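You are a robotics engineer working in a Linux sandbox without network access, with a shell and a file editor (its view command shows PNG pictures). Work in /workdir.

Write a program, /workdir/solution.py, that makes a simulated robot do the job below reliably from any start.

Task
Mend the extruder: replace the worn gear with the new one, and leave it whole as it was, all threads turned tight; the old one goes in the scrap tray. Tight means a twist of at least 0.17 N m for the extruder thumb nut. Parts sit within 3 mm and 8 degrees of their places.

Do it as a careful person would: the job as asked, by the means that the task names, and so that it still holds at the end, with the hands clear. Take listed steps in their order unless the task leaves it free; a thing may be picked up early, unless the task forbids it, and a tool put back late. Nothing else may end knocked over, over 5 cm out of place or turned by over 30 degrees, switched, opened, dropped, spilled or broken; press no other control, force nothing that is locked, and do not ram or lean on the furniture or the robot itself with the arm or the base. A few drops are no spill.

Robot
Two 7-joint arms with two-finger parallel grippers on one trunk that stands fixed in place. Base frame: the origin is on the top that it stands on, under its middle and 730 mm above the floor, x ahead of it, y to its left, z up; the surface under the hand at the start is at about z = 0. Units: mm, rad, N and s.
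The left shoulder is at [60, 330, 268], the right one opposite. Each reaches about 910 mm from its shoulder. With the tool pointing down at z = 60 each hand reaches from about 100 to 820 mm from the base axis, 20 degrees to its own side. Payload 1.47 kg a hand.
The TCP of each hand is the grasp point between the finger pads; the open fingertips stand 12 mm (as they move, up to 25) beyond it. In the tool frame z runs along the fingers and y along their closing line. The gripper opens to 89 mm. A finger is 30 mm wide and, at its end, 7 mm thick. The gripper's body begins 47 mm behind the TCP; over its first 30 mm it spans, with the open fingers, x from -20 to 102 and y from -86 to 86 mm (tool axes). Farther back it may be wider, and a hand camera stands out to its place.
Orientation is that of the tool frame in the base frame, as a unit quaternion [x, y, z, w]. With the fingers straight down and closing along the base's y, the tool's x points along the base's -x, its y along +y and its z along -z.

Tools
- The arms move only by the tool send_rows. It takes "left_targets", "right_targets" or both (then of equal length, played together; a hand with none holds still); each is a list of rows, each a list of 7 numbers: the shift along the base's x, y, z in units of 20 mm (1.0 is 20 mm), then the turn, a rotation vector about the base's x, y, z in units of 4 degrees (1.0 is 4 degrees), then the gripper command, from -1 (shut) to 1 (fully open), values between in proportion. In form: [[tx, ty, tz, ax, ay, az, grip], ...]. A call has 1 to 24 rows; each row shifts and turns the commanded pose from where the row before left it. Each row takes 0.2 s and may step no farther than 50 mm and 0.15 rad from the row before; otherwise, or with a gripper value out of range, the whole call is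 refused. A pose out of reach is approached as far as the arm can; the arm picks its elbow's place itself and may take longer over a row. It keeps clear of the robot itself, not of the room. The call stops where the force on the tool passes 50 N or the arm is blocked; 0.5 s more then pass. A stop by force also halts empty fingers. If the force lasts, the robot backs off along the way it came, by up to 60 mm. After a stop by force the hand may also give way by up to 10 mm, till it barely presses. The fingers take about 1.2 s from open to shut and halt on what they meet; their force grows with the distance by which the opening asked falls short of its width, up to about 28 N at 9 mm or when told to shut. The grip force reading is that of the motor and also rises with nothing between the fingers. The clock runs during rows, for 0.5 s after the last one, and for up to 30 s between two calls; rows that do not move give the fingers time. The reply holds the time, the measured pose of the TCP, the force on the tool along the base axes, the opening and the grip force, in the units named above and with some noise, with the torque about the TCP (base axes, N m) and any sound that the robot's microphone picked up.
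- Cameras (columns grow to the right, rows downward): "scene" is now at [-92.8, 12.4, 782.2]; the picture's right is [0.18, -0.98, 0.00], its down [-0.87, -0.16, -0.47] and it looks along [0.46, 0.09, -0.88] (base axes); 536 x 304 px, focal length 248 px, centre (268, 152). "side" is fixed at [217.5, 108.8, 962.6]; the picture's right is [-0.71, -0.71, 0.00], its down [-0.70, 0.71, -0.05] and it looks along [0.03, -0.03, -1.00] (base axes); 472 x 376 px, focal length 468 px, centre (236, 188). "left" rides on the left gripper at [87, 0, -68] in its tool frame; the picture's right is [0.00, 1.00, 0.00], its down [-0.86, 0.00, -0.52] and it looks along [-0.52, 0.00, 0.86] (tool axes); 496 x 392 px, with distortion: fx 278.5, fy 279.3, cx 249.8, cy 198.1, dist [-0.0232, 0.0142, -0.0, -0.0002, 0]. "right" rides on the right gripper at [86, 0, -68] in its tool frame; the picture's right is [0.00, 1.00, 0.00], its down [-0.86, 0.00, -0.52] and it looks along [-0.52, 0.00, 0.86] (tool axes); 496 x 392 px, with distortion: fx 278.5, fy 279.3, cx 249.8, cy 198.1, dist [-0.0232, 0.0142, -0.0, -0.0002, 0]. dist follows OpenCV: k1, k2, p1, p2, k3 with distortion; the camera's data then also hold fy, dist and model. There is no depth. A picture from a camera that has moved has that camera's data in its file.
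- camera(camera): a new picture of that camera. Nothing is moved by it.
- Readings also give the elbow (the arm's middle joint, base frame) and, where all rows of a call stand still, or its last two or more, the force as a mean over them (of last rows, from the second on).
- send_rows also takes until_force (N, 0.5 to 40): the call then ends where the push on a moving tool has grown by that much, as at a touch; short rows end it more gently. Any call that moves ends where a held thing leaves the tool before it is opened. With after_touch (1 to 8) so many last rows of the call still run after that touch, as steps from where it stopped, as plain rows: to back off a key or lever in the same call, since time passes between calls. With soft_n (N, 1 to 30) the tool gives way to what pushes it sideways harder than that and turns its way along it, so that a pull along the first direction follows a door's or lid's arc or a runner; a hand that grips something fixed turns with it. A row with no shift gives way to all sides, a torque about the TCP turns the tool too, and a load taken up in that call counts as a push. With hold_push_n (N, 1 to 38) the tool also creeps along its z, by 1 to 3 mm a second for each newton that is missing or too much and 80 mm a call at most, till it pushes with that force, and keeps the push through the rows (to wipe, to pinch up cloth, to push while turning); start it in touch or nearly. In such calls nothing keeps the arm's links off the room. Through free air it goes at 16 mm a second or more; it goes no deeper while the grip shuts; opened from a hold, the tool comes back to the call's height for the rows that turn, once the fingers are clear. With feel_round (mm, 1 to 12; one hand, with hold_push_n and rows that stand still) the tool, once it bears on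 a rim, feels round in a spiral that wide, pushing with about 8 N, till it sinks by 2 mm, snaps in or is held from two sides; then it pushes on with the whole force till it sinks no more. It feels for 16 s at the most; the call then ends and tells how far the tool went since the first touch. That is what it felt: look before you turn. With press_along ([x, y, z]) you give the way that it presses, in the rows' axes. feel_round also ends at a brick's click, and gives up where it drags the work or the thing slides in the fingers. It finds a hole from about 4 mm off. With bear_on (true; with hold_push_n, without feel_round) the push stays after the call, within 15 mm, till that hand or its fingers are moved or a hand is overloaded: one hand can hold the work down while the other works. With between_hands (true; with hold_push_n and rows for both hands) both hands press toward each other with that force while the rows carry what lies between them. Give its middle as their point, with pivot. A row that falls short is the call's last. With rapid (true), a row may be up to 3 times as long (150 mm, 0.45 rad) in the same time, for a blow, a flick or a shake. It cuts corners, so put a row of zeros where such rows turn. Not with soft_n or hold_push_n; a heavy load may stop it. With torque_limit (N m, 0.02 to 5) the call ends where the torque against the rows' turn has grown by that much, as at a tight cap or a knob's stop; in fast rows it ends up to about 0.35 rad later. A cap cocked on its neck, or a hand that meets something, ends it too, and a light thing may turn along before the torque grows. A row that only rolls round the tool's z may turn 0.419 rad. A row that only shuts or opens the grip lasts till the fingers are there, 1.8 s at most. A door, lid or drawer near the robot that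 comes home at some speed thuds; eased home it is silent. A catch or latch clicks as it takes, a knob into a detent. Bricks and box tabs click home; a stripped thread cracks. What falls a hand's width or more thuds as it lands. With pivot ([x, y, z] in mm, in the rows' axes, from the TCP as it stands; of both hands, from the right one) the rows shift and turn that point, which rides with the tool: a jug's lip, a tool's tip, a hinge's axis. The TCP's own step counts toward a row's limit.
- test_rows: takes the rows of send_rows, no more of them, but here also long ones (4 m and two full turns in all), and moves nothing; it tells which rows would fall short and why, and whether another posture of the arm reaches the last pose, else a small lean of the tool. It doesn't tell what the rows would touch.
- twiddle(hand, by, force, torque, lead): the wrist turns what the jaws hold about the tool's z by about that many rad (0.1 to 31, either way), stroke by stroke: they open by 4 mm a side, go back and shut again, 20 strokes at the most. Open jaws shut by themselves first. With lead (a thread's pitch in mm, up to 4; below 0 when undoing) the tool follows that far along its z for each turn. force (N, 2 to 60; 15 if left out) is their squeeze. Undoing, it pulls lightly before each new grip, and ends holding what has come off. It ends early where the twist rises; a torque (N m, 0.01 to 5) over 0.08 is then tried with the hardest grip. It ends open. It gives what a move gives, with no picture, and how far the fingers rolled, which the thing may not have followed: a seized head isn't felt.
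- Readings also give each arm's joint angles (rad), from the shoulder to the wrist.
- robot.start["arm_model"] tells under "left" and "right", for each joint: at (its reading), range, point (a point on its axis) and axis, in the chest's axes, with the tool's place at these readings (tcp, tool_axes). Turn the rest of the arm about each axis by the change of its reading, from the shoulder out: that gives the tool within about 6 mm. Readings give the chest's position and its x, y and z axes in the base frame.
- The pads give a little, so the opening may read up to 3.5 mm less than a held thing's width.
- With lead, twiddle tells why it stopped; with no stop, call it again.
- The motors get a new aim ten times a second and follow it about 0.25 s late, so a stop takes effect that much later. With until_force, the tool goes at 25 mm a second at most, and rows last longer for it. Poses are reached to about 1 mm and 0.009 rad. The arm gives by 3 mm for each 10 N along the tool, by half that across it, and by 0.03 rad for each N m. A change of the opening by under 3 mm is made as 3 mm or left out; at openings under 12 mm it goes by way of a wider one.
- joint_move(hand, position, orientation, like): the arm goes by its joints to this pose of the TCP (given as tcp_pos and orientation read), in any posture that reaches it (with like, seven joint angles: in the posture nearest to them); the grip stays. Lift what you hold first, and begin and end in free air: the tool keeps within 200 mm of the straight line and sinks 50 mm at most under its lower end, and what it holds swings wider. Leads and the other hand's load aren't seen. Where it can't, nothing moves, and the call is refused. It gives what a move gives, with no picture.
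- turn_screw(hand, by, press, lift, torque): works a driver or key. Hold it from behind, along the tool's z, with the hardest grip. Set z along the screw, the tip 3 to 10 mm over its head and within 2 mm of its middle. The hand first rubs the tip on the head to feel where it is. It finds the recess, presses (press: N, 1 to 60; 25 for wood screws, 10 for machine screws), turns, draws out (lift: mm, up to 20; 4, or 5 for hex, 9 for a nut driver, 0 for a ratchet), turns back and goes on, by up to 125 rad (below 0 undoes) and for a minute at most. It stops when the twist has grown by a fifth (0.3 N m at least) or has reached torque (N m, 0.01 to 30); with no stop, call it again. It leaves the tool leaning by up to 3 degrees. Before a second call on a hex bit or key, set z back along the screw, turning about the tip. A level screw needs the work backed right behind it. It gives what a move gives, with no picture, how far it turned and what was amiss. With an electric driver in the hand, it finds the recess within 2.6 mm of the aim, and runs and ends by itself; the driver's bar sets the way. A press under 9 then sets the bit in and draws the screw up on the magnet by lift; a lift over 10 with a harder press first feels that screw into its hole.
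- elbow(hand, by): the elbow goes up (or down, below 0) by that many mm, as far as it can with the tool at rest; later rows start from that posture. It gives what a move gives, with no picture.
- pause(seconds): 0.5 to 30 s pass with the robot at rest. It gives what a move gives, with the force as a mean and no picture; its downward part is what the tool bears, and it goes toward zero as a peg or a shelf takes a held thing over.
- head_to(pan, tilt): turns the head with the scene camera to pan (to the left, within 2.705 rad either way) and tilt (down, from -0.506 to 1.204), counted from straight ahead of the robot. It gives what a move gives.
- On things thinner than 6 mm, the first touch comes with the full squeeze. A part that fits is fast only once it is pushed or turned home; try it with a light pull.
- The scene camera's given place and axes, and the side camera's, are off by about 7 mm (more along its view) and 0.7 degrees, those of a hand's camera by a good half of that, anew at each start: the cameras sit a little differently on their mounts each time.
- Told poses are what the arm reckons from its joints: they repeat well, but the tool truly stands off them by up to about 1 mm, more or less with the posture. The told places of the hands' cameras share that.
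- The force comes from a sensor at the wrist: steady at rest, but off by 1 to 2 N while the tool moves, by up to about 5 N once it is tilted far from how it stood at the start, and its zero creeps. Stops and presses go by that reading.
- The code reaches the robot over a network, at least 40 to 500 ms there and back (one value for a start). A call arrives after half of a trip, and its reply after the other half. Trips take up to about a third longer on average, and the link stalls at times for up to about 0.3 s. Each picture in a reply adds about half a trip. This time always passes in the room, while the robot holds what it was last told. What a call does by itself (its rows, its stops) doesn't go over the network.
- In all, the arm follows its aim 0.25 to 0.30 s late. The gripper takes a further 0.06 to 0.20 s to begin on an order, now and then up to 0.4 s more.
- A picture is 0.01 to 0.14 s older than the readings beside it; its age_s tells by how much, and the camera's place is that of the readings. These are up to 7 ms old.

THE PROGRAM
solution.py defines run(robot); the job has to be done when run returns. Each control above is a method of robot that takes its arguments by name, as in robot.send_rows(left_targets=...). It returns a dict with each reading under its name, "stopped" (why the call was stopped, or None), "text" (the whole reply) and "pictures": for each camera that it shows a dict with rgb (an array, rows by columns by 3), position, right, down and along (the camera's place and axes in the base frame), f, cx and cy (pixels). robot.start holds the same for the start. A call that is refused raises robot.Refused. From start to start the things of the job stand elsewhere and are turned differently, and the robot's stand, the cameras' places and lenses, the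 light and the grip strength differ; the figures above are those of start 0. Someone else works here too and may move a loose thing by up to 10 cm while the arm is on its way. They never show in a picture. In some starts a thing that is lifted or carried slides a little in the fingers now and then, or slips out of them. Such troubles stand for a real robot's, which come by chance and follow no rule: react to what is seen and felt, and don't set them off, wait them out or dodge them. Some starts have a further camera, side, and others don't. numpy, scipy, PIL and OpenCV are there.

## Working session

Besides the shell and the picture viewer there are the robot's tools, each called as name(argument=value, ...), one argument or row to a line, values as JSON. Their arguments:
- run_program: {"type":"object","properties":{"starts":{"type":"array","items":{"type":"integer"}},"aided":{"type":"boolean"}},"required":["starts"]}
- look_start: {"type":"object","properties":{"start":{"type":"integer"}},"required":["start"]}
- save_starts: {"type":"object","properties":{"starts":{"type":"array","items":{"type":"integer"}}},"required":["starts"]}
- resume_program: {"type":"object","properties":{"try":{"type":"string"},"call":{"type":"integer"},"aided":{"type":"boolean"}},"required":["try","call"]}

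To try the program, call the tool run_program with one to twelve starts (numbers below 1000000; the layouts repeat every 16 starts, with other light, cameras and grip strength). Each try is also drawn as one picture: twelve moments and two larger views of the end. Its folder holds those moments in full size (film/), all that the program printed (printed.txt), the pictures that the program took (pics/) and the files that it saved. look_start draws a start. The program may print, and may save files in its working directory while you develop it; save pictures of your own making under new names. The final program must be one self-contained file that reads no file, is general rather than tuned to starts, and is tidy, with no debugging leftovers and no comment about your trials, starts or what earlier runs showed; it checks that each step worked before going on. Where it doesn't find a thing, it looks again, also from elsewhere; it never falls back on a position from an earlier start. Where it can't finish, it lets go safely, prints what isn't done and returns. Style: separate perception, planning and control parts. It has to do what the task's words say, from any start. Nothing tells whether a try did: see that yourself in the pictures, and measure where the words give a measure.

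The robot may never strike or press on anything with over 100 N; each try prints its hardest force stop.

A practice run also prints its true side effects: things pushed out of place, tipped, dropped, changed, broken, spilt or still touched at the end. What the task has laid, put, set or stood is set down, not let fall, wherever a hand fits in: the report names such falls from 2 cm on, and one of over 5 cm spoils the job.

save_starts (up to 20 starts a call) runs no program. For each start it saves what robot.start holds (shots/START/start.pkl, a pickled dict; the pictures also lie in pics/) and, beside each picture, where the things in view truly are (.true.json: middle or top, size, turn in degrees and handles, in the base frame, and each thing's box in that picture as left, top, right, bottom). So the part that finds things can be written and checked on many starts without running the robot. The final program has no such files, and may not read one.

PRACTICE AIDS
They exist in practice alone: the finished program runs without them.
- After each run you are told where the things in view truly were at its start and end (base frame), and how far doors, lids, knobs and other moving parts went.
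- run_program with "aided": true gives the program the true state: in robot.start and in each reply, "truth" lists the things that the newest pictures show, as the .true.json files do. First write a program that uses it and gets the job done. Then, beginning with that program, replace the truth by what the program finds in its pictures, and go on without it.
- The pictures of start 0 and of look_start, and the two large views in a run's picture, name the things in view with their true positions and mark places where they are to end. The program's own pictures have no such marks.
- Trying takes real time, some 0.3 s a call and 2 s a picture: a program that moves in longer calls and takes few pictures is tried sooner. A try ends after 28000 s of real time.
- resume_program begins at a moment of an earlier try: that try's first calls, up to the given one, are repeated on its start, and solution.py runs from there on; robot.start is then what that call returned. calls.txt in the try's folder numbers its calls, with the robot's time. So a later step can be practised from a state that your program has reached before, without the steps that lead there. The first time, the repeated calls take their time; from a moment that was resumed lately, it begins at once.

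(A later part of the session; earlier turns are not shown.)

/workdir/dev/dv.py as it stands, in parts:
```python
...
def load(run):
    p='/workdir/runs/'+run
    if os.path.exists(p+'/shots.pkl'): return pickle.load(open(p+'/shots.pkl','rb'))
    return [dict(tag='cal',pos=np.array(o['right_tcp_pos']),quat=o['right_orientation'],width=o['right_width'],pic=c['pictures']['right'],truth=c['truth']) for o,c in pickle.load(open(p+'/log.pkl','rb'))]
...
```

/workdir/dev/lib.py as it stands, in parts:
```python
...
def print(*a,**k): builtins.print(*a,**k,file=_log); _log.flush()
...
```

run_program(
  starts=[87,98,101,103,114,117,119,102,107,108,110,111],
  aided=true,
)

```text
start 87: the program ran to its end; ended at 888 s after 572 calls; force stops 0; side effects: none; picture: runs/026_start87/film.png
truly, at the start (base frame, mm): extruder motor middle [279.0, 127.0, 50.0], turned -90.0 degrees; new gear middle [253.0, 4.0, 8.0], turned -175.0 degrees; extruder cover middle [279.0, 127.0, 84.0], turned -90.0 degrees; extruder thumb nut middle [279.0, 163.0, 94.0], turned -90.0 degrees; extruder thumb nut middle [279.0, 91.0, 94.0], turned -90.0 degrees; shaft spinner middle [279.0, 127.0, 98.0], turned -90.0 degrees; scrap top [384.0, -104.0, 13.0], turned 116.0 degrees; scrap tray middle [384.0, -104.0, 20.0], turned 116.0 degrees; spares kit board middle [318.0, -123.0, 9.0], turned -90.0 degrees; extruder leaflet middle [579.0, 127.0, 133.0], turned -90.0 degrees; fixings kit board middle [298.0, 378.0, 10.0], turned -90.0 degrees; teal t-shirt middle [317.0, -378.0, 42.0], its own corners (two of the hem, then the upper outer ends) [[222.0, -388.0, 2.0], [338.0, -365.0, 1.0], [222.0, -452.0, 10.0], [240.0, -314.0, 3.0]], the middle of its top edge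 [401.0, -430.0, 10.0], 11% lying open; red parts tray middle [827.0, 502.0, 143.0], turned -135.0 degrees; orange cloth middle [299.0, 609.0, 13.0], its own corners [[205.0, 715.0, 1.0], [213.0, 515.0, 1.0], [399.0, 520.0, 1.0], [372.0, 700.0, 8.0]], 40% lying open; hex key middle [820.0, 622.0, 133.0], turned -135.0 degrees
truly, at the end (base frame, mm): extruder motor middle [279.0, 126.0, 50.0], turned -90.0 degrees; new gear middle [279.0, 127.0, 68.0], turned -143.0 degrees; extruder cover middle [278.0, 127.0, 84.0], turned -90.0 degrees; extruder thumb nut middle [279.0, 162.0, 94.0], turned -32.0 degrees; extruder thumb nut middle [278.0, 90.0, 94.0], turned 170.0 degrees; shaft spinner middle [279.0, 126.0, 98.0], turned -90.0 degrees; worn gear middle [371.0, -110.0, 23.0], turned -162.0 degrees; scrap top [384.0, -104.0, 13.0], turned 116.0 degrees; scrap tray middle [384.0, -104.0, 20.0], turned 116.0 degrees; spares kit board middle [318.0, -123.0, 9.0], turned -90.0 degrees; orange cloth middle [299.0, 609.0, 13.0], its own corners [[205.0, 715.0, 1.0], [213.0, 515.0, 1.0], [399.0, 520.0, 1.0], [372.0, 700.0, 8.0]], 40% lying open; extruder leaflet middle [579.0, 127.0, 133.0], turned -90.0 degrees; teal t-shirt middle [317.0, -378.0, 42.0], its own corners (two of the hem, then the upper outer ends) [[222.0, -388.0, 2.0], [338.0, -365.0, 1.0], [222.0, -452.0, 10.0], [240.0, -314.0, 3.0]], the middle of its top edge [401.0, -430.0, 10.0], 11% lying open; fixings kit board middle [298.0, 378.0, 10.0], turned -90.0 degrees
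47 Setback: the new gear was not where it had been.
693 The thumb nut 1 is tight at 0.26 N m.
814 The thumb nut 2 is tight at 0.25 N m.
887 The extruder is mended.
cpu 30 calls 572 pics 85

start 98: the program ran to its end; ended at 1026 s after 605 calls; force stops 0; side effects: none; picture: runs/026_start98/film.png
truly, at the start (base frame, mm): extruder motor middle [279.0, 127.0, 50.0], turned -90.0 degrees; new gear middle [342.0, 3.0, 8.0], turned -2.0 degrees; extruder cover middle [279.0, 127.0, 84.0], turned -90.0 degrees; extruder thumb nut middle [279.0, 163.0, 94.0], turned -90.0 degrees; extruder thumb nut middle [279.0, 91.0, 94.0], turned -90.0 degrees; shaft spinner middle [279.0, 127.0, 98.0], turned -90.0 degrees; scrap top [307.0, -117.0, 13.0], turned -165.0 degrees; extruder leaflet middle [579.0, 127.0, 133.0], turned -90.0 degrees; fixings kit board middle [298.0, 378.0, 10.0], turned -90.0 degrees; scrap tray middle [307.0, -117.0, 20.0], turned -165.0 degrees; spares kit board middle [318.0, -123.0, 9.0], turned -90.0 degrees; orange cloth middle [299.0, 609.0, 13.0], its own corners [[205.0, 715.0, 1.0], [213.0, 515.0, 1.0], [399.0, 520.0, 1.0], [372.0, 700.0, 8.0]], 40% lying open
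truly, at the end (base frame, mm): extruder motor middle [279.0, 127.0, 50.0], turned -90.0 degrees; new gear middle [279.0, 127.0, 68.0], turned 156.0 degrees; extruder cover middle [279.0, 126.0, 84.0], turned -89.0 degrees; extruder thumb nut middle [278.0, 163.0, 94.0], turned 97.0 degrees; extruder thumb nut middle [279.0, 91.0, 94.0], turned 25.0 degrees; shaft spinner middle [279.0, 127.0, 98.0], turned -89.0 degrees; worn gear middle [306.0, -114.0, 21.0], turned -150.0 degrees; scrap top [307.0, -117.0, 13.0], turned -165.0 degrees; scrap tray middle [307.0, -117.0, 20.0], turned -165.0 degrees; spares kit board middle [318.0, -123.0, 9.0], turned -90.0 degrees; orange cloth middle [299.0, 609.0, 13.0], its own corners [[205.0, 715.0, 1.0], [213.0, 515.0, 1.0], [399.0, 520.0, 1.0], [372.0, 700.0, 8.0]], 40% lying open; teal t-shirt middle [317.0, -378.0, 42.0], its own corners (two of the hem, then the upper outer ends) [[222.0, -388.0, 2.0], [338.0, -365.0, 1.0], [222.0, -452.0, 10.0], [240.0, -314.0, 3.0]], the middle of its top edge [401.0, -430.0, 10.0], 11% lying open; fixings kit board middle [298.0, 378.0, 10.0], turned -90.0 degrees; extruder leaflet middle [579.0, 127.0, 133.0], turned -90.0 degrees
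495 Setback: the right hand was stopped on its way (stopped in row 6 (right hand): the held thing left the tool; the commanded pose is now the measured one).
650 Setback: the cover was not where it had been.
836 The thumb nut 1 is tight at 0.25 N m.
977 The thumb nut 2 is tight at 0.25 N m.
1025 The extruder is mended.
cpu 35 calls 605 pics 93

start 101: the program ran to its end; ended at 810 s after 578 calls; force stops 0; side effects: none; picture: runs/026_start101/film.png
truly, at the start (base frame, mm): extruder motor middle [279.0, 127.0, 50.0], turned -90.0 degrees; new gear middle [228.0, 11.0, 8.0], turned -166.0 degrees; extruder cover middle [279.0, 127.0, 84.0], turned -90.0 degrees; extruder thumb nut middle [279.0, 163.0, 94.0], turned -90.0 degrees; extruder thumb nut middle [279.0, 91.0, 94.0], turned -90.0 degrees; shaft spinner middle [279.0, 127.0, 98.0], turned -90.0 degrees; scrap top [396.0, -113.0, 13.0], turned -39.0 degrees; scrap tray middle [396.0, -113.0, 20.0], turned -39.0 degrees; spares kit board middle [318.0, -123.0, 9.0], turned -90.0 degrees; extruder leaflet middle [579.0, 127.0, 133.0], turned -90.0 degrees; fixings kit board middle [288.0, 362.0, 10.0], turned -62.0 degrees; teal t-shirt middle [317.0, -378.0, 42.0], its own corners (two of the hem, then the upper outer ends) [[222.0, -388.0, 2.0], [338.0, -365.0, 1.0], [222.0, -452.0, 10.0], [240.0, -314.0, 3.0]], the middle of its top edge [401.0, -430.0, 10.0], 11% lying open
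truly, at the end (base frame, mm): extruder motor middle [279.0, 127.0, 50.0], turned -90.0 degrees; new gear middle [279.0, 127.0, 68.0], turned -172.0 degrees; extruder cover middle [280.0, 128.0, 84.0], turned -90.0 degrees; extruder thumb nut middle [279.0, 163.0, 94.0], turned -36.0 degrees; extruder thumb nut middle [279.0, 91.0, 94.0], turned -157.0 degrees; shaft spinner middle [279.0, 127.0, 98.0], turned -93.0 degrees; worn gear middle [395.0, -115.0, 23.0], turned -120.0 degrees; scrap top [396.0, -113.0, 13.0], turned -38.0 degrees; scrap tray middle [396.0, -113.0, 20.0], turned -38.0 degrees; spares kit board middle [318.0, -123.0, 9.0], turned -90.0 degrees; orange cloth middle [299.0, 609.0, 13.0], its own corners [[205.0, 715.0, 1.0], [213.0, 515.0, 1.0], [399.0, 520.0, 1.0], [372.0, 700.0, 8.0]], 40% lying open; extruder leaflet middle [579.0, 127.0, 133.0], turned -90.0 degrees; teal t-shirt middle [317.0, -378.0, 42.0], its own corners (two of the hem, then the upper outer ends) [[222.0, -388.0, 2.0], [338.0, -365.0, 1.0], [222.0, -452.0, 10.0], [240.0, -314.0, 3.0]], the middle of its top edge [401.0, -430.0, 10.0], 11% lying open; fixings kit board middle [288.0, 362.0, 10.0], turned -62.0 degrees
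458 Setback: the cover was not where it had been.
621 The thumb nut 1 is tight at 0.24 N m.
740 The thumb nut 2 is tight at 0.25 N m.
810 The extruder is mended.
cpu 32 calls 578 pics 85

start 103: the program ran to its end; ended at 830 s after 525 calls; force stops 0; side effects: none; picture: runs/026_start103/film.png
truly, at the start (base frame, mm): extruder motor middle [279.0, 127.0, 50.0], turned -90.0 degrees; new gear middle [253.0, 4.0, 8.0], turned -175.0 degrees; extruder cover middle [279.0, 127.0, 84.0], turned -90.0 degrees; extruder thumb nut middle [279.0, 163.0, 94.0], turned -90.0 degrees; extruder thumb nut middle [279.0, 91.0, 94.0], turned -90.0 degrees; shaft spinner middle [279.0, 127.0, 98.0], turned -90.0 degrees; scrap top [384.0, -104.0, 13.0], turned 116.0 degrees; fixings kit board middle [298.0, 378.0, 10.0], turned -90.0 degrees; extruder leaflet middle [579.0, 127.0, 133.0], turned -90.0 degrees; scrap tray middle [384.0, -104.0, 20.0], turned 116.0 degrees; orange cloth middle [299.0, 609.0, 13.0], its own corners [[205.0, 715.0, 1.0], [213.0, 515.0, 1.0], [399.0, 520.0, 1.0], [372.0, 700.0, 8.0]], 40% lying open; spares kit board middle [318.0, -123.0, 9.0], turned -90.0 degrees; red parts tray middle [827.0, 502.0, 143.0], turned -135.0 degrees
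truly, at the end (base frame, mm): extruder motor middle [278.0, 128.0, 50.0], turned -90.0 degrees; new gear middle [279.0, 127.0, 68.0], turned -141.0 degrees; extruder cover middle [278.0, 128.0, 84.0], turned -90.0 degrees; extruder thumb nut middle [278.0, 164.0, 94.0], turned -20.0 degrees; extruder thumb nut middle [278.0, 92.0, 94.0], turned -139.0 degrees; shaft spinner middle [278.0, 128.0, 98.0], turned -90.0 degrees; worn gear middle [372.0, -110.0, 23.0], turned -150.0 degrees; scrap top [384.0, -104.0, 13.0], turned 116.0 degrees; scrap tray middle [384.0, -104.0, 20.0], turned 116.0 degrees; spares kit board middle [318.0, -123.0, 9.0], turned -90.0 degrees; orange cloth middle [299.0, 609.0, 13.0], its own corners [[205.0, 715.0, 1.0], [213.0, 515.0, 1.0], [399.0, 520.0, 1.0], [372.0, 700.0, 8.0]], 40% lying open; extruder leaflet middle [579.0, 127.0, 133.0], turned -90.0 degrees; teal t-shirt middle [317.0, -378.0, 42.0], its own corners (two of the hem, then the upper outer ends) [[222.0, -388.0, 2.0], [338.0, -365.0, 1.0], [222.0, -452.0, 10.0], [240.0, -314.0, 3.0]], the middle of its top edge [401.0, -430.0, 10.0], 11% lying open; fixings kit board middle [298.0, 378.0, 10.0], turned -90.0 degrees
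656 The thumb nut 1 is tight at 0.24 N m.
780 The thumb nut 2 is tight at 0.25 N m.
830 The extruder is mended.
cpu 28 calls 525 pics 75

start 114: the program ran to its end; ended at 687 s after 520 calls; force stops 0; side effects: none; picture: runs/026_start114/film.png
truly, at the start (base frame, mm): extruder motor middle [279.0, 127.0, 50.0], turned -90.0 degrees; new gear middle [342.0, 3.0, 8.0], turned -2.0 degrees; extruder cover middle [279.0, 127.0, 84.0], turned -90.0 degrees; extruder thumb nut middle [279.0, 163.0, 94.0], turned -90.0 degrees; extruder thumb nut middle [279.0, 91.0, 94.0], turned -90.0 degrees; shaft spinner middle [279.0, 127.0, 98.0], turned -90.0 degrees; scrap top [307.0, -117.0, 13.0], turned -165.0 degrees; fixings kit board middle [298.0, 378.0, 10.0], turned -90.0 degrees; extruder leaflet middle [579.0, 127.0, 133.0], turned -90.0 degrees; scrap tray middle [307.0, -117.0, 20.0], turned -165.0 degrees; spares kit board middle [318.0, -123.0, 9.0], turned -90.0 degrees; orange cloth middle [299.0, 609.0, 13.0], its own corners [[205.0, 715.0, 1.0], [213.0, 515.0, 1.0], [399.0, 520.0, 1.0], [372.0, 700.0, 8.0]], 40% lying open
truly, at the end (base frame, mm): extruder motor middle [278.0, 126.0, 50.0], turned -90.0 degrees; new gear middle [278.0, 126.0, 68.0], turned -24.0 degrees; extruder cover middle [278.0, 127.0, 84.0], turned -90.0 degrees; extruder thumb nut middle [278.0, 162.0, 94.0], turned 56.0 degrees; extruder thumb nut middle [278.0, 90.0, 94.0], turned -126.0 degrees; shaft spinner middle [278.0, 126.0, 98.0], turned -90.0 degrees; worn gear middle [308.0, -121.0, 23.0], turned -90.0 degrees; scrap top [307.0, -117.0, 13.0], turned -165.0 degrees; scrap tray middle [307.0, -117.0, 20.0], turned -165.0 degrees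; spares kit board middle [318.0, -123.0, 9.0], turned -90.0 degrees; orange cloth middle [299.0, 609.0, 13.0], its own corners [[205.0, 715.0, 1.0], [213.0, 515.0, 1.0], [399.0, 520.0, 1.0], [372.0, 700.0, 8.0]], 40% lying open; teal t-shirt middle [317.0, -378.0, 42.0], its own corners (two of the hem, then the upper outer ends) [[222.0, -388.0, 2.0], [338.0, -365.0, 1.0], [222.0, -452.0, 10.0], [240.0, -314.0, 3.0]], the middle of its top edge [401.0, -430.0, 10.0], 11% lying open; fixings kit board middle [298.0, 378.0, 10.0], turned -90.0 degrees; extruder leaflet middle [579.0, 127.0, 133.0], turned -90.0 degrees
530 The thumb nut 1 is tight at 0.24 N m.
537 Setback: the thumb nut 2 was not where it had been.
654 The thumb nut 2 is tight at 0.24 N m.
688 The extruder is mended.
cpu 29 calls 520 pics 80

start 117: the program ran to its end; ended at 970 s after 566 calls; force stops 0; side effects: none; picture: runs/026_start117/film.png
truly, at the start (base frame, mm): extruder motor middle [279.0, 127.0, 50.0], turned -90.0 degrees; new gear middle [228.0, 11.0, 8.0], turned -166.0 degrees; extruder cover middle [279.0, 127.0, 84.0], turned -90.0 degrees; extruder thumb nut middle [279.0, 163.0, 94.0], turned -90.0 degrees; extruder thumb nut middle [279.0, 91.0, 94.0], turned -90.0 degrees; shaft spinner middle [279.0, 127.0, 98.0], turned -90.0 degrees; scrap top [396.0, -113.0, 13.0], turned -39.0 degrees; scrap tray middle [396.0, -113.0, 20.0], turned -39.0 degrees; spares kit board middle [318.0, -123.0, 9.0], turned -90.0 degrees; extruder leaflet middle [579.0, 127.0, 133.0], turned -90.0 degrees; fixings kit board middle [288.0, 362.0, 10.0], turned -62.0 degrees; teal t-shirt middle [317.0, -378.0, 42.0], its own corners (two of the hem, then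 the upper outer ends) [[222.0, -388.0, 2.0], [338.0, -365.0, 1.0], [222.0, -452.0, 10.0], [240.0, -314.0, 3.0]], the middle of its top edge [401.0, -430.0, 10.0], 11% lying open; orange cloth middle [299.0, 609.0, 13.0], its own corners [[205.0, 715.0, 1.0], [213.0, 515.0, 1.0], [399.0, 520.0, 1.0], [372.0, 700.0, 8.0]], 40% lying open
truly, at the end (base frame, mm): extruder motor middle [280.0, 127.0, 50.0], turned -90.0 degrees; new gear middle [279.0, 127.0, 68.0], turned -173.0 degrees; extruder cover middle [279.0, 128.0, 84.0], turned -90.0 degrees; extruder thumb nut middle [280.0, 163.0, 94.0], turned -154.0 degrees; extruder thumb nut middle [280.0, 91.0, 94.0], turned 145.0 degrees; shaft spinner middle [280.0, 127.0, 98.0], turned -93.0 degrees; worn gear middle [395.0, -114.0, 23.0], turned -122.0 degrees; scrap top [396.0, -113.0, 13.0], turned -38.0 degrees; scrap tray middle [396.0, -113.0, 20.0], turned -38.0 degrees; spares kit board middle [318.0, -123.0, 9.0], turned -90.0 degrees; orange cloth middle [299.0, 609.0, 13.0], its own corners [[205.0, 715.0, 1.0], [213.0, 515.0, 1.0], [399.0, 520.0, 1.0], [372.0, 700.0, 8.0]], 40% lying open; extruder leaflet middle [579.0, 127.0, 133.0], turned -90.0 degrees; teal t-shirt middle [317.0, -378.0, 42.0], its own corners (two of the hem, then the upper outer ends) [[222.0, -388.0, 2.0], [338.0, -365.0, 1.0], [222.0, -452.0, 10.0], [240.0, -314.0, 3.0]], the middle of its top edge [401.0, -430.0, 10.0], 11% lying open; fixings kit board middle [288.0, 362.0, 10.0], turned -62.0 degrees
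740 The thumb nut 1 is tight at 0.25 N m.
885 The thumb nut 2 is tight at 0.24 N m.
969 The extruder is mended.
cpu 30 calls 566 pics 84

start 119: the program ran to its end; ended at 911 s after 567 calls; force stops 0; side effects: none; picture: runs/026_start119/film.png
truly, at the start (base frame, mm): extruder motor middle [279.0, 127.0, 50.0], turned -90.0 degrees; new gear middle [253.0, 4.0, 8.0], turned -175.0 degrees; extruder cover middle [279.0, 127.0, 84.0], turned -90.0 degrees; extruder thumb nut middle [279.0, 163.0, 94.0], turned -90.0 degrees; extruder thumb nut middle [279.0, 91.0, 94.0], turned -90.0 degrees; shaft spinner middle [279.0, 127.0, 98.0], turned -90.0 degrees; scrap top [384.0, -104.0, 13.0], turned 116.0 degrees; scrap tray middle [384.0, -104.0, 20.0], turned 116.0 degrees; orange cloth middle [299.0, 609.0, 13.0], its own corners [[205.0, 715.0, 1.0], [213.0, 515.0, 1.0], [399.0, 520.0, 1.0], [372.0, 700.0, 8.0]], 40% lying open; spares kit board middle [318.0, -123.0, 9.0], turned -90.0 degrees; extruder leaflet middle [579.0, 127.0, 133.0], turned -90.0 degrees; teal t-shirt middle [317.0, -378.0, 42.0], its own corners (two of the hem, then the upper outer ends) [[222.0, -388.0, 2.0], [338.0, -365.0, 1.0], [222.0, -452.0, 10.0], [240.0, -314.0, 3.0]], the middle of its top edge [401.0, -430.0, 10.0], 11% lying open; fixings kit board middle [298.0, 378.0, 10.0], turned -90.0 degrees
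truly, at the end (base frame, mm): extruder motor middle [279.0, 127.0, 50.0], turned -90.0 degrees; new gear middle [279.0, 127.0, 68.0], turned 98.0 degrees; extruder cover middle [279.0, 127.0, 84.0], turned -90.0 degrees; extruder thumb nut middle [279.0, 163.0, 94.0], turned -139.0 degrees; extruder thumb nut middle [278.0, 91.0, 94.0], turned 177.0 degrees; shaft spinner middle [279.0, 127.0, 98.0], turned -90.0 degrees; worn gear middle [372.0, -111.0, 23.0], turned -150.0 degrees; scrap top [384.0, -104.0, 13.0], turned 116.0 degrees; scrap tray middle [384.0, -104.0, 20.0], turned 116.0 degrees; spares kit board middle [318.0, -123.0, 9.0], turned -90.0 degrees; orange cloth middle [299.0, 609.0, 13.0], its own corners [[205.0, 715.0, 1.0], [213.0, 515.0, 1.0], [399.0, 520.0, 1.0], [372.0, 700.0, 8.0]], 40% lying open; extruder leaflet middle [579.0, 127.0, 133.0], turned -90.0 degrees; teal t-shirt middle [317.0, -378.0, 42.0], its own corners (two of the hem, then the upper outer ends) [[222.0, -388.0, 2.0], [338.0, -365.0, 1.0], [222.0, -452.0, 10.0], [240.0, -314.0, 3.0]], the middle of its top edge [401.0, -430.0, 10.0], 11% lying open; fixings kit board middle [298.0, 378.0, 10.0], turned -90.0 degrees
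311 Setback: the thumb nut 1 did not come to rest where it should.
320 Setback: the thumb nut 1 did not come to rest where it should.
450 Setback: the thumb nut 2 did not come to rest where it should.
459 Setback: the thumb nut 2 did not come to rest where it should.
544 Setback: the new gear was not where it had been.
741 The thumb nut 1 is tight at 0.25 N m.
861 The thumb nut 2 is tight at 0.27 N m.
910 The extruder is mended.
cpu 33 calls 567 pics 83

start 102: the program ran to its end; ended at 757 s after 565 calls; force stops 0; side effects: none; picture: runs/026_start102/film.png
truly, at the start (base frame, mm): extruder motor middle [151.0, 51.0, 50.0], turned -73.0 degrees; new gear middle [244.0, -21.0, 19.0], turned 26.0 degrees; extruder cover middle [151.0, 51.0, 84.0], turned -73.0 degrees; extruder thumb nut middle [140.0, 85.0, 94.0], turned -73.0 degrees; extruder thumb nut middle [161.0, 16.0, 94.0], turned -73.0 degrees; shaft spinner middle [151.0, 51.0, 98.0], turned -73.0 degrees; scrap top [313.0, -82.0, 13.0], turned -48.0 degrees; extruder leaflet middle [607.0, 123.0, 133.0], turned -108.0 degrees; fixings kit board middle [315.0, 355.0, 10.0], turned -91.0 degrees; scrap tray middle [313.0, -82.0, 20.0], turned -48.0 degrees; spares kit board middle [318.0, -123.0, 9.0], turned -90.0 degrees; teal t-shirt middle [317.0, -378.0, 42.0], its own corners (two of the hem, then the upper outer ends) [[222.0, -388.0, 2.0], [338.0, -365.0, 1.0], [222.0, -452.0, 10.0], [240.0, -314.0, 3.0]], the middle of its top edge [401.0, -430.0, 10.0], 11% lying open
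truly, at the end (base frame, mm): extruder motor middle [150.0, 47.0, 50.0], turned -72.0 degrees; new gear middle [151.0, 47.0, 68.0], turned -50.0 degrees; extruder cover middle [150.0, 47.0, 84.0], turned -72.0 degrees; extruder thumb nut middle [139.0, 82.0, 94.0], turned 28.0 degrees; extruder thumb nut middle [161.0, 13.0, 94.0], turned 43.0 degrees; shaft spinner middle [150.0, 47.0, 98.0], turned -73.0 degrees; worn gear middle [310.0, -85.0, 23.0], turned -121.0 degrees; scrap top [313.0, -82.0, 13.0], turned -48.0 degrees; scrap tray middle [313.0, -82.0, 20.0], turned -48.0 degrees; spares kit board middle [318.0, -123.0, 9.0], turned -90.0 degrees; orange cloth middle [299.0, 609.0, 13.0], its own corners [[205.0, 715.0, 1.0], [213.0, 515.0, 1.0], [399.0, 520.0, 1.0], [372.0, 700.0, 8.0]], 40% lying open; teal t-shirt middle [317.0, -378.0, 42.0], its own corners (two of the hem, then the upper outer ends) [[222.0, -388.0, 2.0], [338.0, -365.0, 1.0], [222.0, -452.0, 10.0], [240.0, -314.0, 3.0]], the middle of its top edge [401.0, -430.0, 10.0], 11% lying open; extruder leaflet middle [607.0, 123.0, 133.0], turned -108.0 degrees; fixings kit board middle [315.0, 355.0, 10.0], turned -91.0 degrees
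357 Setback: the new gear was not where it had been.
428 Setback: the cover was not where it had been.
587 The thumb nut 1 is tight at 0.24 N m.
699 The thumb nut 2 is tight at 0.26 N m.
757 The extruder is mended.
cpu 32 calls 565 pics 92

start 107: the program ran to its end; ended at 786 s after 597 calls; force stops 0; side effects: none; picture: runs/026_start107/film.png
truly, at the start (base frame, mm): extruder motor middle [172.0, 90.0, 50.0], turned -38.0 degrees; new gear middle [431.0, -110.0, 10.0], turned -52.0 degrees; extruder cover middle [172.0, 90.0, 84.0], turned -38.0 degrees; extruder thumb nut middle [143.0, 112.0, 94.0], turned -38.0 degrees; extruder thumb nut middle [200.0, 68.0, 94.0], turned -38.0 degrees; shaft spinner middle [172.0, 90.0, 98.0], turned -38.0 degrees; scrap top [265.0, -74.0, 13.0], turned 159.0 degrees; extruder leaflet middle [607.0, 110.0, 133.0], turned -93.0 degrees; spares kit board middle [318.0, -123.0, 9.0], turned -90.0 degrees; scrap tray middle [265.0, -74.0, 20.0], turned 159.0 degrees; fixings kit board middle [312.0, 333.0, 10.0], turned -98.0 degrees
truly, at the end (base frame, mm): extruder motor middle [171.0, 89.0, 50.0], turned -38.0 degrees; new gear middle [172.0, 89.0, 68.0], turned -60.0 degrees; extruder cover middle [172.0, 90.0, 84.0], turned -38.0 degrees; extruder thumb nut middle [143.0, 112.0, 94.0], turned 94.0 degrees; extruder thumb nut middle [200.0, 67.0, 94.0], turned 89.0 degrees; shaft spinner middle [171.0, 89.0, 98.0], turned -41.0 degrees; worn gear middle [283.0, -81.0, 23.0], turned -29.0 degrees; scrap top [265.0, -74.0, 13.0], turned 159.0 degrees; scrap tray middle [265.0, -74.0, 20.0], turned 159.0 degrees; spares kit board middle [318.0, -123.0, 9.0], turned -90.0 degrees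; orange cloth middle [299.0, 609.0, 13.0], its own corners [[205.0, 715.0, 1.0], [213.0, 515.0, 1.0], [399.0, 520.0, 1.0], [372.0, 700.0, 8.0]], 40% lying open; teal t-shirt middle [317.0, -378.0, 42.0], its own corners (two of the hem, then the upper outer ends) [[222.0, -388.0, 2.0], [338.0, -365.0, 1.0], [222.0, -452.0, 10.0], [240.0, -314.0, 3.0]], the middle of its top edge [401.0, -430.0, 10.0], 11% lying open; extruder leaflet middle [607.0, 110.0, 133.0], turned -93.0 degrees; fixings kit board middle [312.0, 333.0, 10.0], turned -98.0 degrees
552 The thumb nut 1 is tight at 0.27 N m.
725 The thumb nut 2 is tight at 0.25 N m.
786 The extruder is mended.
cpu 25 calls 597 pics 70

start 108: the program ran to its end; ended at 671 s after 504 calls; force stops 0; side effects: none; picture: runs/026_start108/film.png
truly, at the start (base frame, mm): extruder motor middle [279.0, 127.0, 50.0], turned -90.0 degrees; new gear middle [203.0, 1.0, 10.0], turned 116.0 degrees; extruder cover middle [279.0, 127.0, 84.0], turned -90.0 degrees; extruder thumb nut middle [279.0, 163.0, 94.0], turned -90.0 degrees; extruder thumb nut middle [279.0, 91.0, 94.0], turned -90.0 degrees; shaft spinner middle [279.0, 127.0, 98.0], turned -90.0 degrees; scrap top [421.0, -125.0, 11.0], turned 101.0 degrees; extruder leaflet middle [579.0, 127.0, 133.0], turned -90.0 degrees; fixings kit board middle [298.0, 378.0, 10.0], turned -90.0 degrees; scrap tray middle [422.0, -125.0, 17.0], turned 101.0 degrees; spares kit board middle [318.0, -123.0, 9.0], turned -90.0 degrees; orange cloth middle [299.0, 609.0, 13.0], its own corners [[205.0, 715.0, 1.0], [213.0, 515.0, 1.0], [399.0, 520.0, 1.0], [372.0, 700.0, 8.0]], 40% lying open; teal t-shirt middle [317.0, -378.0, 42.0], its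 own corners (two of the hem, then the upper outer ends) [[222.0, -388.0, 2.0], [338.0, -365.0, 1.0], [222.0, -452.0, 10.0], [240.0, -314.0, 3.0]], the middle of its top edge [401.0, -430.0, 10.0], 11% lying open
truly, at the end (base frame, mm): extruder motor middle [278.0, 127.0, 50.0], turned -90.0 degrees; new gear middle [278.0, 127.0, 68.0], turned 57.0 degrees; extruder cover middle [279.0, 128.0, 84.0], turned -90.0 degrees; extruder thumb nut middle [278.0, 163.0, 94.0], turned 39.0 degrees; extruder thumb nut middle [278.0, 91.0, 94.0], turned -36.0 degrees; shaft spinner middle [278.0, 127.0, 98.0], turned -90.0 degrees; worn gear middle [441.0, -152.0, 18.0], turned -88.0 degrees; scrap top [430.0, -128.0, 9.0], turned 94.0 degrees; scrap tray middle [430.0, -128.0, 16.0], turned 94.0 degrees; spares kit board middle [318.0, -123.0, 9.0], turned -90.0 degrees; orange cloth middle [299.0, 609.0, 13.0], its own corners [[205.0, 715.0, 1.0], [213.0, 515.0, 1.0], [399.0, 520.0, 1.0], [372.0, 700.0, 8.0]], 40% lying open; extruder leaflet middle [579.0, 127.0, 133.0], turned -90.0 degrees; teal t-shirt middle [317.0, -378.0, 42.0], its own corners (two of the hem, then the upper outer ends) [[222.0, -388.0, 2.0], [338.0, -365.0, 1.0], [222.0, -452.0, 10.0], [240.0, -314.0, 3.0]], the middle of its top edge [401.0, -430.0, 10.0], 11% lying open; fixings kit board middle [298.0, 378.0, 10.0], turned -90.0 degrees
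408 Setback: the right hand was stopped on its way (stopped in row 1 (right hand): the held thing left the tool; the commanded pose is now the measured one).
527 The thumb nut 1 is tight at 0.24 N m.
635 The thumb nut 2 is tight at 0.24 N m.
671 The extruder is mended.
cpu 26 calls 504 pics 74

start 110: the program ran to its end; ended at 814 s after 692 calls; force stops 0; side effects: none; picture: runs/026_start110/film.png
truly, at the start (base frame, mm): extruder motor middle [188.0, 143.0, 50.0], turned -139.0 degrees; new gear middle [200.0, -38.0, 10.0], turned -44.0 degrees; extruder cover middle [188.0, 143.0, 84.0], turned -139.0 degrees; extruder thumb nut middle [215.0, 167.0, 94.0], turned -139.0 degrees; extruder thumb nut middle [161.0, 120.0, 94.0], turned -139.0 degrees; shaft spinner middle [188.0, 143.0, 98.0], turned -139.0 degrees; worn gear middle [188.0, 143.0, 68.0], turned -139.0 degrees; scrap top [342.0, -109.0, 13.0], turned 57.0 degrees; extruder leaflet middle [598.0, 145.0, 133.0], turned -74.0 degrees; scrap tray middle [342.0, -109.0, 20.0], turned 57.0 degrees; fixings kit board middle [298.0, 378.0, 10.0], turned -90.0 degrees; spares kit board middle [318.0, -123.0, 9.0], turned -90.0 degrees; orange cloth middle [299.0, 609.0, 13.0], its own corners [[205.0, 715.0, 1.0], [213.0, 515.0, 1.0], [399.0, 520.0, 1.0], [372.0, 700.0, 8.0]], 40% lying open; red parts tray middle [827.0, 502.0, 143.0], turned -135.0 degrees; hex key middle [820.0, 622.0, 133.0], turned -135.0 degrees
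truly, at the end (base frame, mm): extruder motor middle [188.0, 142.0, 50.0], turned -138.0 degrees; new gear middle [188.0, 142.0, 68.0], turned -163.0 degrees; extruder cover middle [188.0, 142.0, 84.0], turned -138.0 degrees; extruder thumb nut middle [215.0, 166.0, 94.0], turned -38.0 degrees; extruder thumb nut middle [162.0, 118.0, 94.0], turned -27.0 degrees; shaft spinner middle [188.0, 142.0, 98.0], turned -137.0 degrees; worn gear middle [345.0, -110.0, 23.0], turned 149.0 degrees; scrap top [342.0, -109.0, 13.0], turned 57.0 degrees; scrap tray middle [342.0, -109.0, 20.0], turned 57.0 degrees; spares kit board middle [318.0, -123.0, 9.0], turned -90.0 degrees; orange cloth middle [299.0, 609.0, 13.0], its own corners [[205.0, 715.0, 1.0], [213.0, 515.0, 1.0], [399.0, 520.0, 1.0], [372.0, 700.0, 8.0]], 40% lying open; teal t-shirt middle [317.0, -378.0, 42.0], its own corners (two of the hem, then the upper outer ends) [[222.0, -388.0, 2.0], [338.0, -365.0, 1.0], [222.0, -452.0, 10.0], [240.0, -314.0, 3.0]], the middle of its top edge [401.0, -430.0, 10.0], 11% lying open; extruder leaflet middle [598.0, 145.0, 133.0], turned -74.0 degrees; fixings kit board middle [298.0, 378.0, 10.0], turned -90.0 degrees
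639 The thumb nut 1 is tight at 0.25 N m.
774 The thumb nut 2 is tight at 0.24 N m.
814 The extruder is mended.
cpu 28 calls 692 pics 68

start 111: the program ran to its end; ended at 833 s after 529 calls; force stops 0; side effects: none; picture: runs/026_start111/film.png
truly, at the start (base frame, mm): extruder motor middle [157.0, 77.0, 50.0], turned -47.0 degrees; new gear middle [401.0, -71.0, 19.0], turned 76.0 degrees; extruder cover middle [157.0, 77.0, 84.0], turned -47.0 degrees; extruder thumb nut middle [133.0, 103.0, 94.0], turned -47.0 degrees; extruder thumb nut middle [182.0, 50.0, 94.0], turned -47.0 degrees; shaft spinner middle [157.0, 77.0, 98.0], turned -47.0 degrees; scrap top [337.0, -142.0, 13.0], turned 38.0 degrees; scrap tray middle [337.0, -142.0, 20.0], turned 38.0 degrees; spares kit board middle [318.0, -123.0, 9.0], turned -90.0 degrees; extruder leaflet middle [625.0, 88.0, 133.0], turned -90.0 degrees; fixings kit board middle [286.0, 262.0, 10.0], turned -92.0 degrees; teal t-shirt middle [317.0, -378.0, 42.0], its own corners (two of the hem, then the upper outer ends) [[222.0, -388.0, 2.0], [338.0, -365.0, 1.0], [222.0, -452.0, 10.0], [240.0, -314.0, 3.0]], the middle of its top edge [401.0, -430.0, 10.0], 11% lying open
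truly, at the end (base frame, mm): extruder motor middle [158.0, 75.0, 50.0], turned -48.0 degrees; new gear middle [157.0, 75.0, 68.0], turned 86.0 degrees; extruder cover middle [158.0, 75.0, 84.0], turned -47.0 degrees; extruder thumb nut middle [133.0, 101.0, 94.0], turned 81.0 degrees; extruder thumb nut middle [182.0, 48.0, 94.0], turned 67.0 degrees; shaft spinner middle [158.0, 75.0, 98.0], turned -55.0 degrees; worn gear middle [339.0, -144.0, 23.0], turned -60.0 degrees; scrap top [337.0, -142.0, 13.0], turned 38.0 degrees; scrap tray middle [337.0, -142.0, 20.0], turned 38.0 degrees; spares kit board middle [318.0, -123.0, 9.0], turned -90.0 degrees; orange cloth middle [299.0, 609.0, 13.0], its own corners [[205.0, 715.0, 1.0], [213.0, 515.0, 1.0], [399.0, 520.0, 1.0], [372.0, 700.0, 8.0]], 40% lying open; teal t-shirt middle [317.0, -378.0, 42.0], its own corners (two of the hem, then the upper outer ends) [[222.0, -388.0, 2.0], [338.0, -365.0, 1.0], [222.0, -452.0, 10.0], [240.0, -314.0, 3.0]], the middle of its top edge [401.0, -430.0, 10.0], 11% lying open; extruder leaflet middle [625.0, 88.0, 133.0], turned -90.0 degrees
510 Setback: the thumb nut 1 was not where it had been.
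640 The thumb nut 1 is tight at 0.26 N m.
760 The thumb nut 2 is tight at 0.25 N m.
833 The extruder is mended.
cpu 28 calls 529 pics 75
```

```bash
cd /workdir; cp dev/solution_022.py solution.py; grep -c "leant" runs/026_*/log.txt | tr '\n' ' '; echo; for r in 87 98 101 103 114 117 119; do echo "== $r"; grep -n -A14 "travel r.* l60" runs/026_start$r/log.txt | grep -E "travel|loose|height|identify|##" | head -5 | cut -c1-200; done; grep -B9 -A1 "did not come to rest" runs/026_start119/log.txt | cut -c1-220 | head -50
```

```text
runs/026_start101/log.txt:0 runs/026_start102/log.txt:0 runs/026_start103/log.txt:0 runs/026_start107/log.txt:0 runs/026_start108/log.txt:0 runs/026_start110/log.txt:0 runs/026_start111/log.txt:0 runs/026_start114/log.txt:0 runs/026_start117/log.txt:0 runs/026_start119/log.txt:0 runs/026_start87/log.txt:0 runs/026_start98/log.txt:0 
== 87
131:  92  117.3 travel r [393.8 59.1 31.3] y-120 l60 cost 11 +5 of 352 q [11. 19. 30.] sw -66
135-  94  123.7 height 0.2 off [ 0.7 -0.3]
139-  97  126.7 loose new gear False 0.10/67 [400.8 69.6 10. ] y59.8 t0.0 TRUE [396. 63. 10.] y173 t0
145- 103  137.9 travel r [362.7 91.6 260. ] y-30 l0 cost 0 +0 of 36 q [ 8. 13. 51.] sw -42
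== 98
78:  58   82.3 travel r [400.2 16.6 30.7] y-90 l60 cost 12 +0 of 361 q [ 3. 4. 27.] sw -27
82-  60   89.0 height 0.9 off [0.4 0. ]
86-  63   92.4 loose new gear False 0.19/67 [400.3 30. 10. ] y90.2 t0.0 TRUE [401. 22. 10.] y-23 t0
90-  67  100.9 travel r [422.3 68.2 260. ] y-120 l0 cost 0 +0 of 36 q [19. 14. 33.] sw -30
== 101
90:  65   71.2 travel r [393.2 58.1 32.3] y-120 l60 cost 11 +6 of 351 q [30. 2. 18.] sw -4
94-  67   77.2 height -0.4 off [ 0.7 -0.4]
98-  70   79.8 loose new gear False 0.00/67 [400.7 69.5 10. ] y60.0 t0.0 TRUE [396. 63. 10.] y172 t0
102-  74   87.7 travel r [422.7 31.4 260. ] y-240 l0 cost 0 +0 of 36 q [38. 7. 7.] sw -4
== 103
80:  59   73.6 travel r [393. 57.8 29.8] y-120 l60 cost 11 +6 of 345 q [ 2. 21. 39.] sw -82
84-  61   80.1 height 0.9 off [-0.2 0.3]
88-  64   83.1 loose new gear False 0.19/67 [399.8 70.3 10. ] y59.8 t0.0 TRUE [395. 63. 10.] y173 t0
94-  70   93.5 travel r [399.8 114.3 260. ] y-90 l0 cost 0 +1 of 36 q [25. 19. 33.] sw -38
== 114
75:  55   54.9 travel r [400.1 17.5 33.5] y-90 l60 cost 12 +0 of 360 q [-10. 4. 40.] sw -33
79-  57   60.7 height 0.0 off [-0. 0.3]
83-  60   63.2 loose new gear False 0.04/67 [400. 30.3 10. ] y89.9 t0.0 TRUE [400. 20. 10.] y-22 t0
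87-  64   69.5 travel r [422. 68.4 260. ] y-120 l0 cost 0 +0 of 36 q [11. 16. 42.] sw -42
== 117
88:  63   85.6 travel r [393.2 58.4 31.6] y-120 l60 cost 11 +6 of 348 q [26. 2. 22.] sw -5
92-  65   92.6 height -0.8 off [0.7 0.1]
96-  68   96.0 loose new gear False 0.03/66 [400.8 70. 10. ] y59.5 t0.0 TRUE [396. 64. 10.] y172 t0
100-  72  105.5 travel r [422.8 31.9 260. ] y-240 l0 cost 0 +0 of 36 q [36. 7. 10.] sw -6
== 119
112:  81  105.5 travel r [393.1 58.7 31. ] y-120 l60 cost 11 +6 of 351 q [ 2. 21. 39.] sw -83
116-  83  112.1 height -0.4 off [0.2 0.1]
120-  86  115.2 loose new gear False 0.06/66 [400.2 70.1 10. ] y60.0 t0.0 TRUE [396. 63. 10.] y173 t0
126-  92  125.7 travel r [400.2 114.1 260. ] y-90 l0 cost 0 +1 of 36 q [30. 18. 27.] sw -30
 194  301.9 level thumb nut 1 0.96/75 [ -0.4 -0.2 -22.7] y147.9 t0.2
 194  301.9 outline thumb nut 1 0.96/75 [ -0.6 -0.2 -22.9] y147.4 t0.9 change [ 0.1 0.1 -0.2] y-0.5 t1.0 TRUE [278. 91. 104.] y29 t0
 195  303.7 > r 2 [ 0. 0. 23.4] r0  = [278.2 90.4 150.3] y-209 l0.1 q94 F [-0.2 0. 0.2] T0.03 w24.5 
 197  308.1 > r 13 [151. -70.5 0. ] r179  = [429.1 20.3 149.9] y-30 l0.6 q-99 F [0.4 0.3 0.5] T0.03 w24.5 
 197  308.1 travel r [429.5 20.1 29.2] y-30 l0 cost 25 +0 of 192 q [11. 14. 34.] sw -37
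 198  309.7 > r 4 [ 0. 0. -98.8] r0  = [428.9 20.8 50.8] y-30 l0.6 q-93 F [0. 0.1 0.3] T0.02 w24.5 
 198  309.7 * set_down thumb nut 1 held rise 6.00 TRUE [429. 21. 28.] y-152 t1
 199  311.4 > r 14 [ 0.6 -0.7 -34. ] r0 {'until': 3.0} = [429.3 20.2 45.1] y-30 l0.6 q-93 F [ 0.1 -0.2 0.9] T0.03 w24.5 stopped in row 5: touch;
 199  311.4 height 15.9 off [-0.2 0.1]
 199  311.4 ## Setback: the thumb nut 1 did not come to rest where it should.
 200  314.2 > r 9 [ 0. 0. 104.9] r0  = [428.9 20.2 149.6] y-30 l0.6 q-99 F [-0.2 -0.1 -0.2] T0.02 w24.5 
 202  316.4 > r 3 [-0.1 -0.2 0. ] r30  = [429.4 20.2 150.2] y-0 l0.5 q-128 F [-0.3 0.1 0.2] T0.02 w24.5 
 202  316.4 travel r [429.6 19.8 29.2] y0 l0 cost 25 +0 of 192 q [ 7. 15. 38.] sw -43
 203  318.1 > r 4 [ 0. 0. -98.8] r0  = [428.8 19.8 50.7] y-0 l0.5 q-121 F [-0.1 -0.4 0.3] T0.02 w24.5 
 203  318.1 * set_down thumb nut 1 held rise 6.00 TRUE [429. 20. 28.] y-122 t0
 204  319.9 > r 14 [ 0.8 0. -34. ] r0 {'until': 3.0} = [429.7 20.6 45.3] y-0 l0.5 q-121 F [ 0. -0.3 0.5] T0.03 w24.5 stopped in row 5: touch;
 204  319.9 height 16.1 off [0.1 0.8]
 204  319.9 ## Setback: the thumb nut 1 did not come to rest where it should.
 205  322.6 > r 9 [ 0. 0. 104.7] r0  = [428.8 19.8 150.3] y-0 l0.5 q-128 F [ 0.2 0.1 -0.1] T0.02 w24.5 
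--
 271  439.8 level thumb nut 2 0.97/74 [ -0.6 -0.1 -22.7] y152.0 t0.2
 271  439.8 outline thumb nut 2 0.97/74 [ -0.6 -0.1 -22.7] y152.4 t0.8 change [-0. 0. -0.] y0.4 t1.0 TRUE [278. 163. 103.] y30 t0
 272  441.6 > r 2 [ 0. 0. 23.7] r0  = [278.6 162.7 149.5] y-243 l0.3 q130 F [ 0. -0.1 0.4] T0.02 w24.5 
 274  446.8 > r 17 [ 150.7 -142.9 0. ] r213  = [429.4 19.5 149.6] y-30 l0.3 q-104 F [0.1 0.1 0.5] T0.03 w24.5 
 274  446.8 travel r [429.5 20.2 29.2] y-30 l0 cost 25 +0 of 192 q [29. 13. 15.] sw -15
 275  448.4 > r 4 [ 0. 0. -98.8] r-0  = [428.7 20.2 50.8] y-31 l0.3 q-100 F [ 0.1 -0.4 0.9] T0.04 w24.5 
 275  448.4 * set_down thumb nut 2 held rise 6.00 TRUE [429. 21. 28.] y-118 t0
 276  450.2 > r 14 [ 0.8 0. -34. ] r-0 {'until': 3.0} = [429.9 20.2 45.3] y-31 l0.3 q-100 F [0.1 0.2 0.5] T0.03 w24.5 stopped in row 5: touch;
 276  450.2 height 16.1 off [0.4 0. ]
 276  450.2 ## Setback: the thumb nut 2 did not come to rest where it should.
 277  452.9 > r 9 [ 0. 0. 104.7] r0  = [429.5 20.4 150.1] y-30 l0.3 q-103 F [-0.2 -0.3 0.6] T0.02 w24.5 
 279  455.2 > r 3 [-0.2 -0.3 0. ] r30  = [429.1 20.2 149.8] y-0 l0.3 q-133 F [0. 0.1 0.5] T0.03 w24.5 
 279  455.2 travel r [429.4 19.9 29.2] y0 l0 cost 25 +0 of 192 q [25. 13. 20.] sw -20
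 280  456.8 > r 4 [ 0. 0. -98.8] r-0  = [429. 20. 51.1] y-0 l0.3 q-129 F [-0.1 -0.1 0.5] T0.03 w24.5 
 280  456.8 * set_down thumb nut 2 held rise 6.00 TRUE [429. 20. 29.] y-87 t0
 281  458.7 > r 14 [ 0.4 -0.1 -34. ] r0 {'until': 3.0} = [429.5 20.1 45.2] y-0 l0.3 q-128 F [-0.2 0.2 0.6] T0.03 w24.5 stopped in row 5: touch;
 281  458.7 height 16.0 off [0.1 0.2]
 281  458.7 ## Setback: the thumb nut 2 did not come to rest where it should.
 282  461.3 > r 9 [ 0. 0. 104.8] r0  = [428.5 19.9 150.3] y-0 l0.3 q-132 F [-0.2 0.1 0.3] T0.02 w24.5 
```

```bash
cd /workdir && grep -n "new gear" runs/026_start119/log.txt | cut -c1-200 | head -30; grep -n "travel r.* 29\.[0-9]\]\|travel r.* 3[0-9]\.[0-9]\]\|travel r.* 2[0-9]\.[0-9]\]" runs/026_start119/log.txt | cut -c1-160; python3 - <<'P'
import pickle
D=pickle.load(open('runs/026_start119/views.pkl','rb'))
last=None
for i,s in enumerate(D['shots']):
    t=[(x['centre'],x['tilt']) for x in s['truth'] or [] if x['name']=='new gear']
    if t and t!=last: print(i,s['call'],t); last=t
P
```

```text
40:  33   36.3 sightings new gear [[362, -318], [378, -324]]
41:  33   36.3 sightings new gear [[250, 2]]
45:  36   38.7 sightings new gear [[252, 4]]
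49:  39   42.0 sightings new gear [[256, 2]]
50:  39   42.0 sightings new gear [[256, 2]]
51:  39   42.0 sightings new gear [[252, 4]]
52:  39   42.0 identify new gear [250. 2. 12.] True [253.3 3.7 9. ] y90.0 t90.0 TRUE [253. 4. 8.] y-175 t90
53:  39   42.0 ## Done: find the extruder, the tray and the new gear.
54:  39   42.0 * grasp new gear loose rise 0.00 TRUE [253. 4. 8.] y-175 t90
61:  45   49.5 loose new gear True 0.99/69 [253.5 3.8 9. ] y90.0 t90.0 TRUE [253. 4. 8.] y-175 t90
64:  47   52.0 loose new gear True 0.97/93 [253.1 3.7 9. ] y90.0 t90.0 TRUE [253. 4. 8.] y-175 t90
72:  52   59.4 level new gear 0.91/65 [ 7.5 -0.2 -20.5] y-65.8 t90.2
73:  52   59.4 outline new gear 0.91/66 [ 7.6 -0.1 -20.5] y-9.4 t92.2 change [-0. -0.1 -0.1] y0.0 t2.2 TRUE [253. 4. 8.] y-176 t90
78:  56   67.8 * set_down new gear held rise 0.00 TRUE [400. 111. 31.] y-151 t90
84:  60   74.0 loose new gear True 0.86/93 [400.6 110.1 8.8] y-89.8 t90.1 TRUE [400. 111. 8.] y-151 t90
85:  60   74.0 * grasp new gear loose rise 0.00 TRUE [400. 111. 8.] y-151 t90
92:  66   81.7 loose new gear True 0.86/92 [400.5 110.4 8.8] y-89.8 t90.1 TRUE [400. 111. 8.] y-151 t90
95:  68   84.1 loose new gear True 1.00/90 [400.7 110.6 8.8] y-89.8 t90.1 TRUE [400. 111. 8.] y-151 t90
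103:  73   91.4 level new gear 1.00/52 [ -8.8 -0.3 -20.4] y159.3 t90.3
104:  73   91.4 outline new gear 1.00/52 [ -9. -0.1 -20.7] y1.9 t87.6 change [ 0.4 0.1 -0.2] y-0.0 t3.0 TRUE [401. 111. 8.] y-152 t90
114:  82  109.0 * set_down new gear held rise 0.00 TRUE [400. 71. 35.] y170 t30
120:  86  115.2 loose new gear False 0.06/66 [400.2 70.1 10. ] y60.0 t0.0 TRUE [396. 63. 10.] y173 t0
128:  93  125.7 sightings new gear [[396, 62]]
132:  96  128.2 sightings new gear [[396, 62]]
136:  99  131.6 sightings new gear [[396, 64]]
137:  99  131.6 sightings new gear [[396, 64]]
138:  99  131.6 sightings new gear [[396, 62]]
139:  99  131.6 identify new gear [396. 62. 12.] True [396.1 63.3 10. ] y0.0 t0.0 TRUE [396. 63. 10.] y173 t0
140:  99  131.6 ## Done: have the new gear standing ready.
470: 342  538.3 * grasp new gear loose rise 0.00 TRUE [433. -4. 10.] y174 t0
59:  44   49.5 travel r [252.7 11.7 29.3] y-265 l0 cost 206 +0 of 16 q [ 21. -11. 39.] sw 37
76:  55   66.2 travel r [396.5 116.6 29.5] y-240 l0 cost 10 +0 of 384 q [19. 26. 39.] sw -65
90:  65   81.7 travel r [396.3 118.1 29.1] y-62 l0 cost 0 +0 of 20 q [23. 25. 34.] sw -56
201: 137  195.8 travel r [399.8 119.9 27.6] y-60 l0 cost 15 +0 of 192 q [26. 25. 31.] sw -50
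270: 197  308.1 travel r [429.5 20.1 29.2] y-30 l0 cost 25 +0 of 192 q [11. 14. 34.] sw -37
278: 202  316.4 travel r [429.6 19.8 29.2] y0 l0 cost 25 +0 of 192 q [ 7. 15. 38.] sw -43
286: 207  325.9 travel r [399.6 180.3 29.2] y-60 l0 cost 41 +2 of 192 q [37. 34. 25.] sw -47
362: 274  446.8 travel r [429.5 20.2 29.2] y-30 l0 cost 25 +0 of 192 q [29. 13. 15.] sw -15
370: 279  455.2 travel r [429.4 19.9 29.2] y0 l0 cost 25 +0 of 192 q [25. 13. 20.] sw -20
378: 284  464.9 travel r [189.6 -9.6 29.2] y-60 l0 cost 50 +0 of 192 q [ 22. -25. 45.] sw 90
412: 306  493.3 travel r [149.7 50.1 25.9] y-90 l0 cost 77 +0 of 179 q [ 21. -16. 55.] sw 66
473: 345  543.5 travel r [396.1 63.3 36.3] y-135 l0 cost 0 +0 of 120 q [-3. 24. 58.] sw -88
498: 361  564.4 travel r [432.9 -4.4 36.3] y-15 l0 cost 4 +0 of 120 q [ 2. 13. 41.] sw -38
538: 384  598.7 travel r [149.9 49.8 26.5] y-91 l0 cost 0 +0 of 10 q [ 33. -12. 43.] sw 42
578: 407  629.4 travel r [400.6 180.1 29.5] y-92 l0 cost 0 +2 of 120 q [32. 36. 33.] sw -62
658: 471  747.7 travel r [190. -9.5 29.5] y-103 l0 cost 0 +0 of 120 q [ 43. -19. 25.] sw 42
0 7 [([253.0, 4.0, 8.0], 90)]
15 60 [([400.0, 111.0, 8.0], 90)]
18 73 [([401.0, 111.0, 8.0], 90)]
19 86 [([396.0, 63.0, 10.0], 0)]
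26 142 [([431.0, -1.0, 10.0], 0)]
27 146 [([433.0, -4.0, 10.0], 0)]
53 369 [([433.0, -5.0, 10.0], 0)]
54 373 [([279.0, 126.0, 124.0], 0)]
55 375 [([278.0, 126.0, 118.0], 0)]
56 381 [([279.0, 127.0, 68.0], 0)]
```

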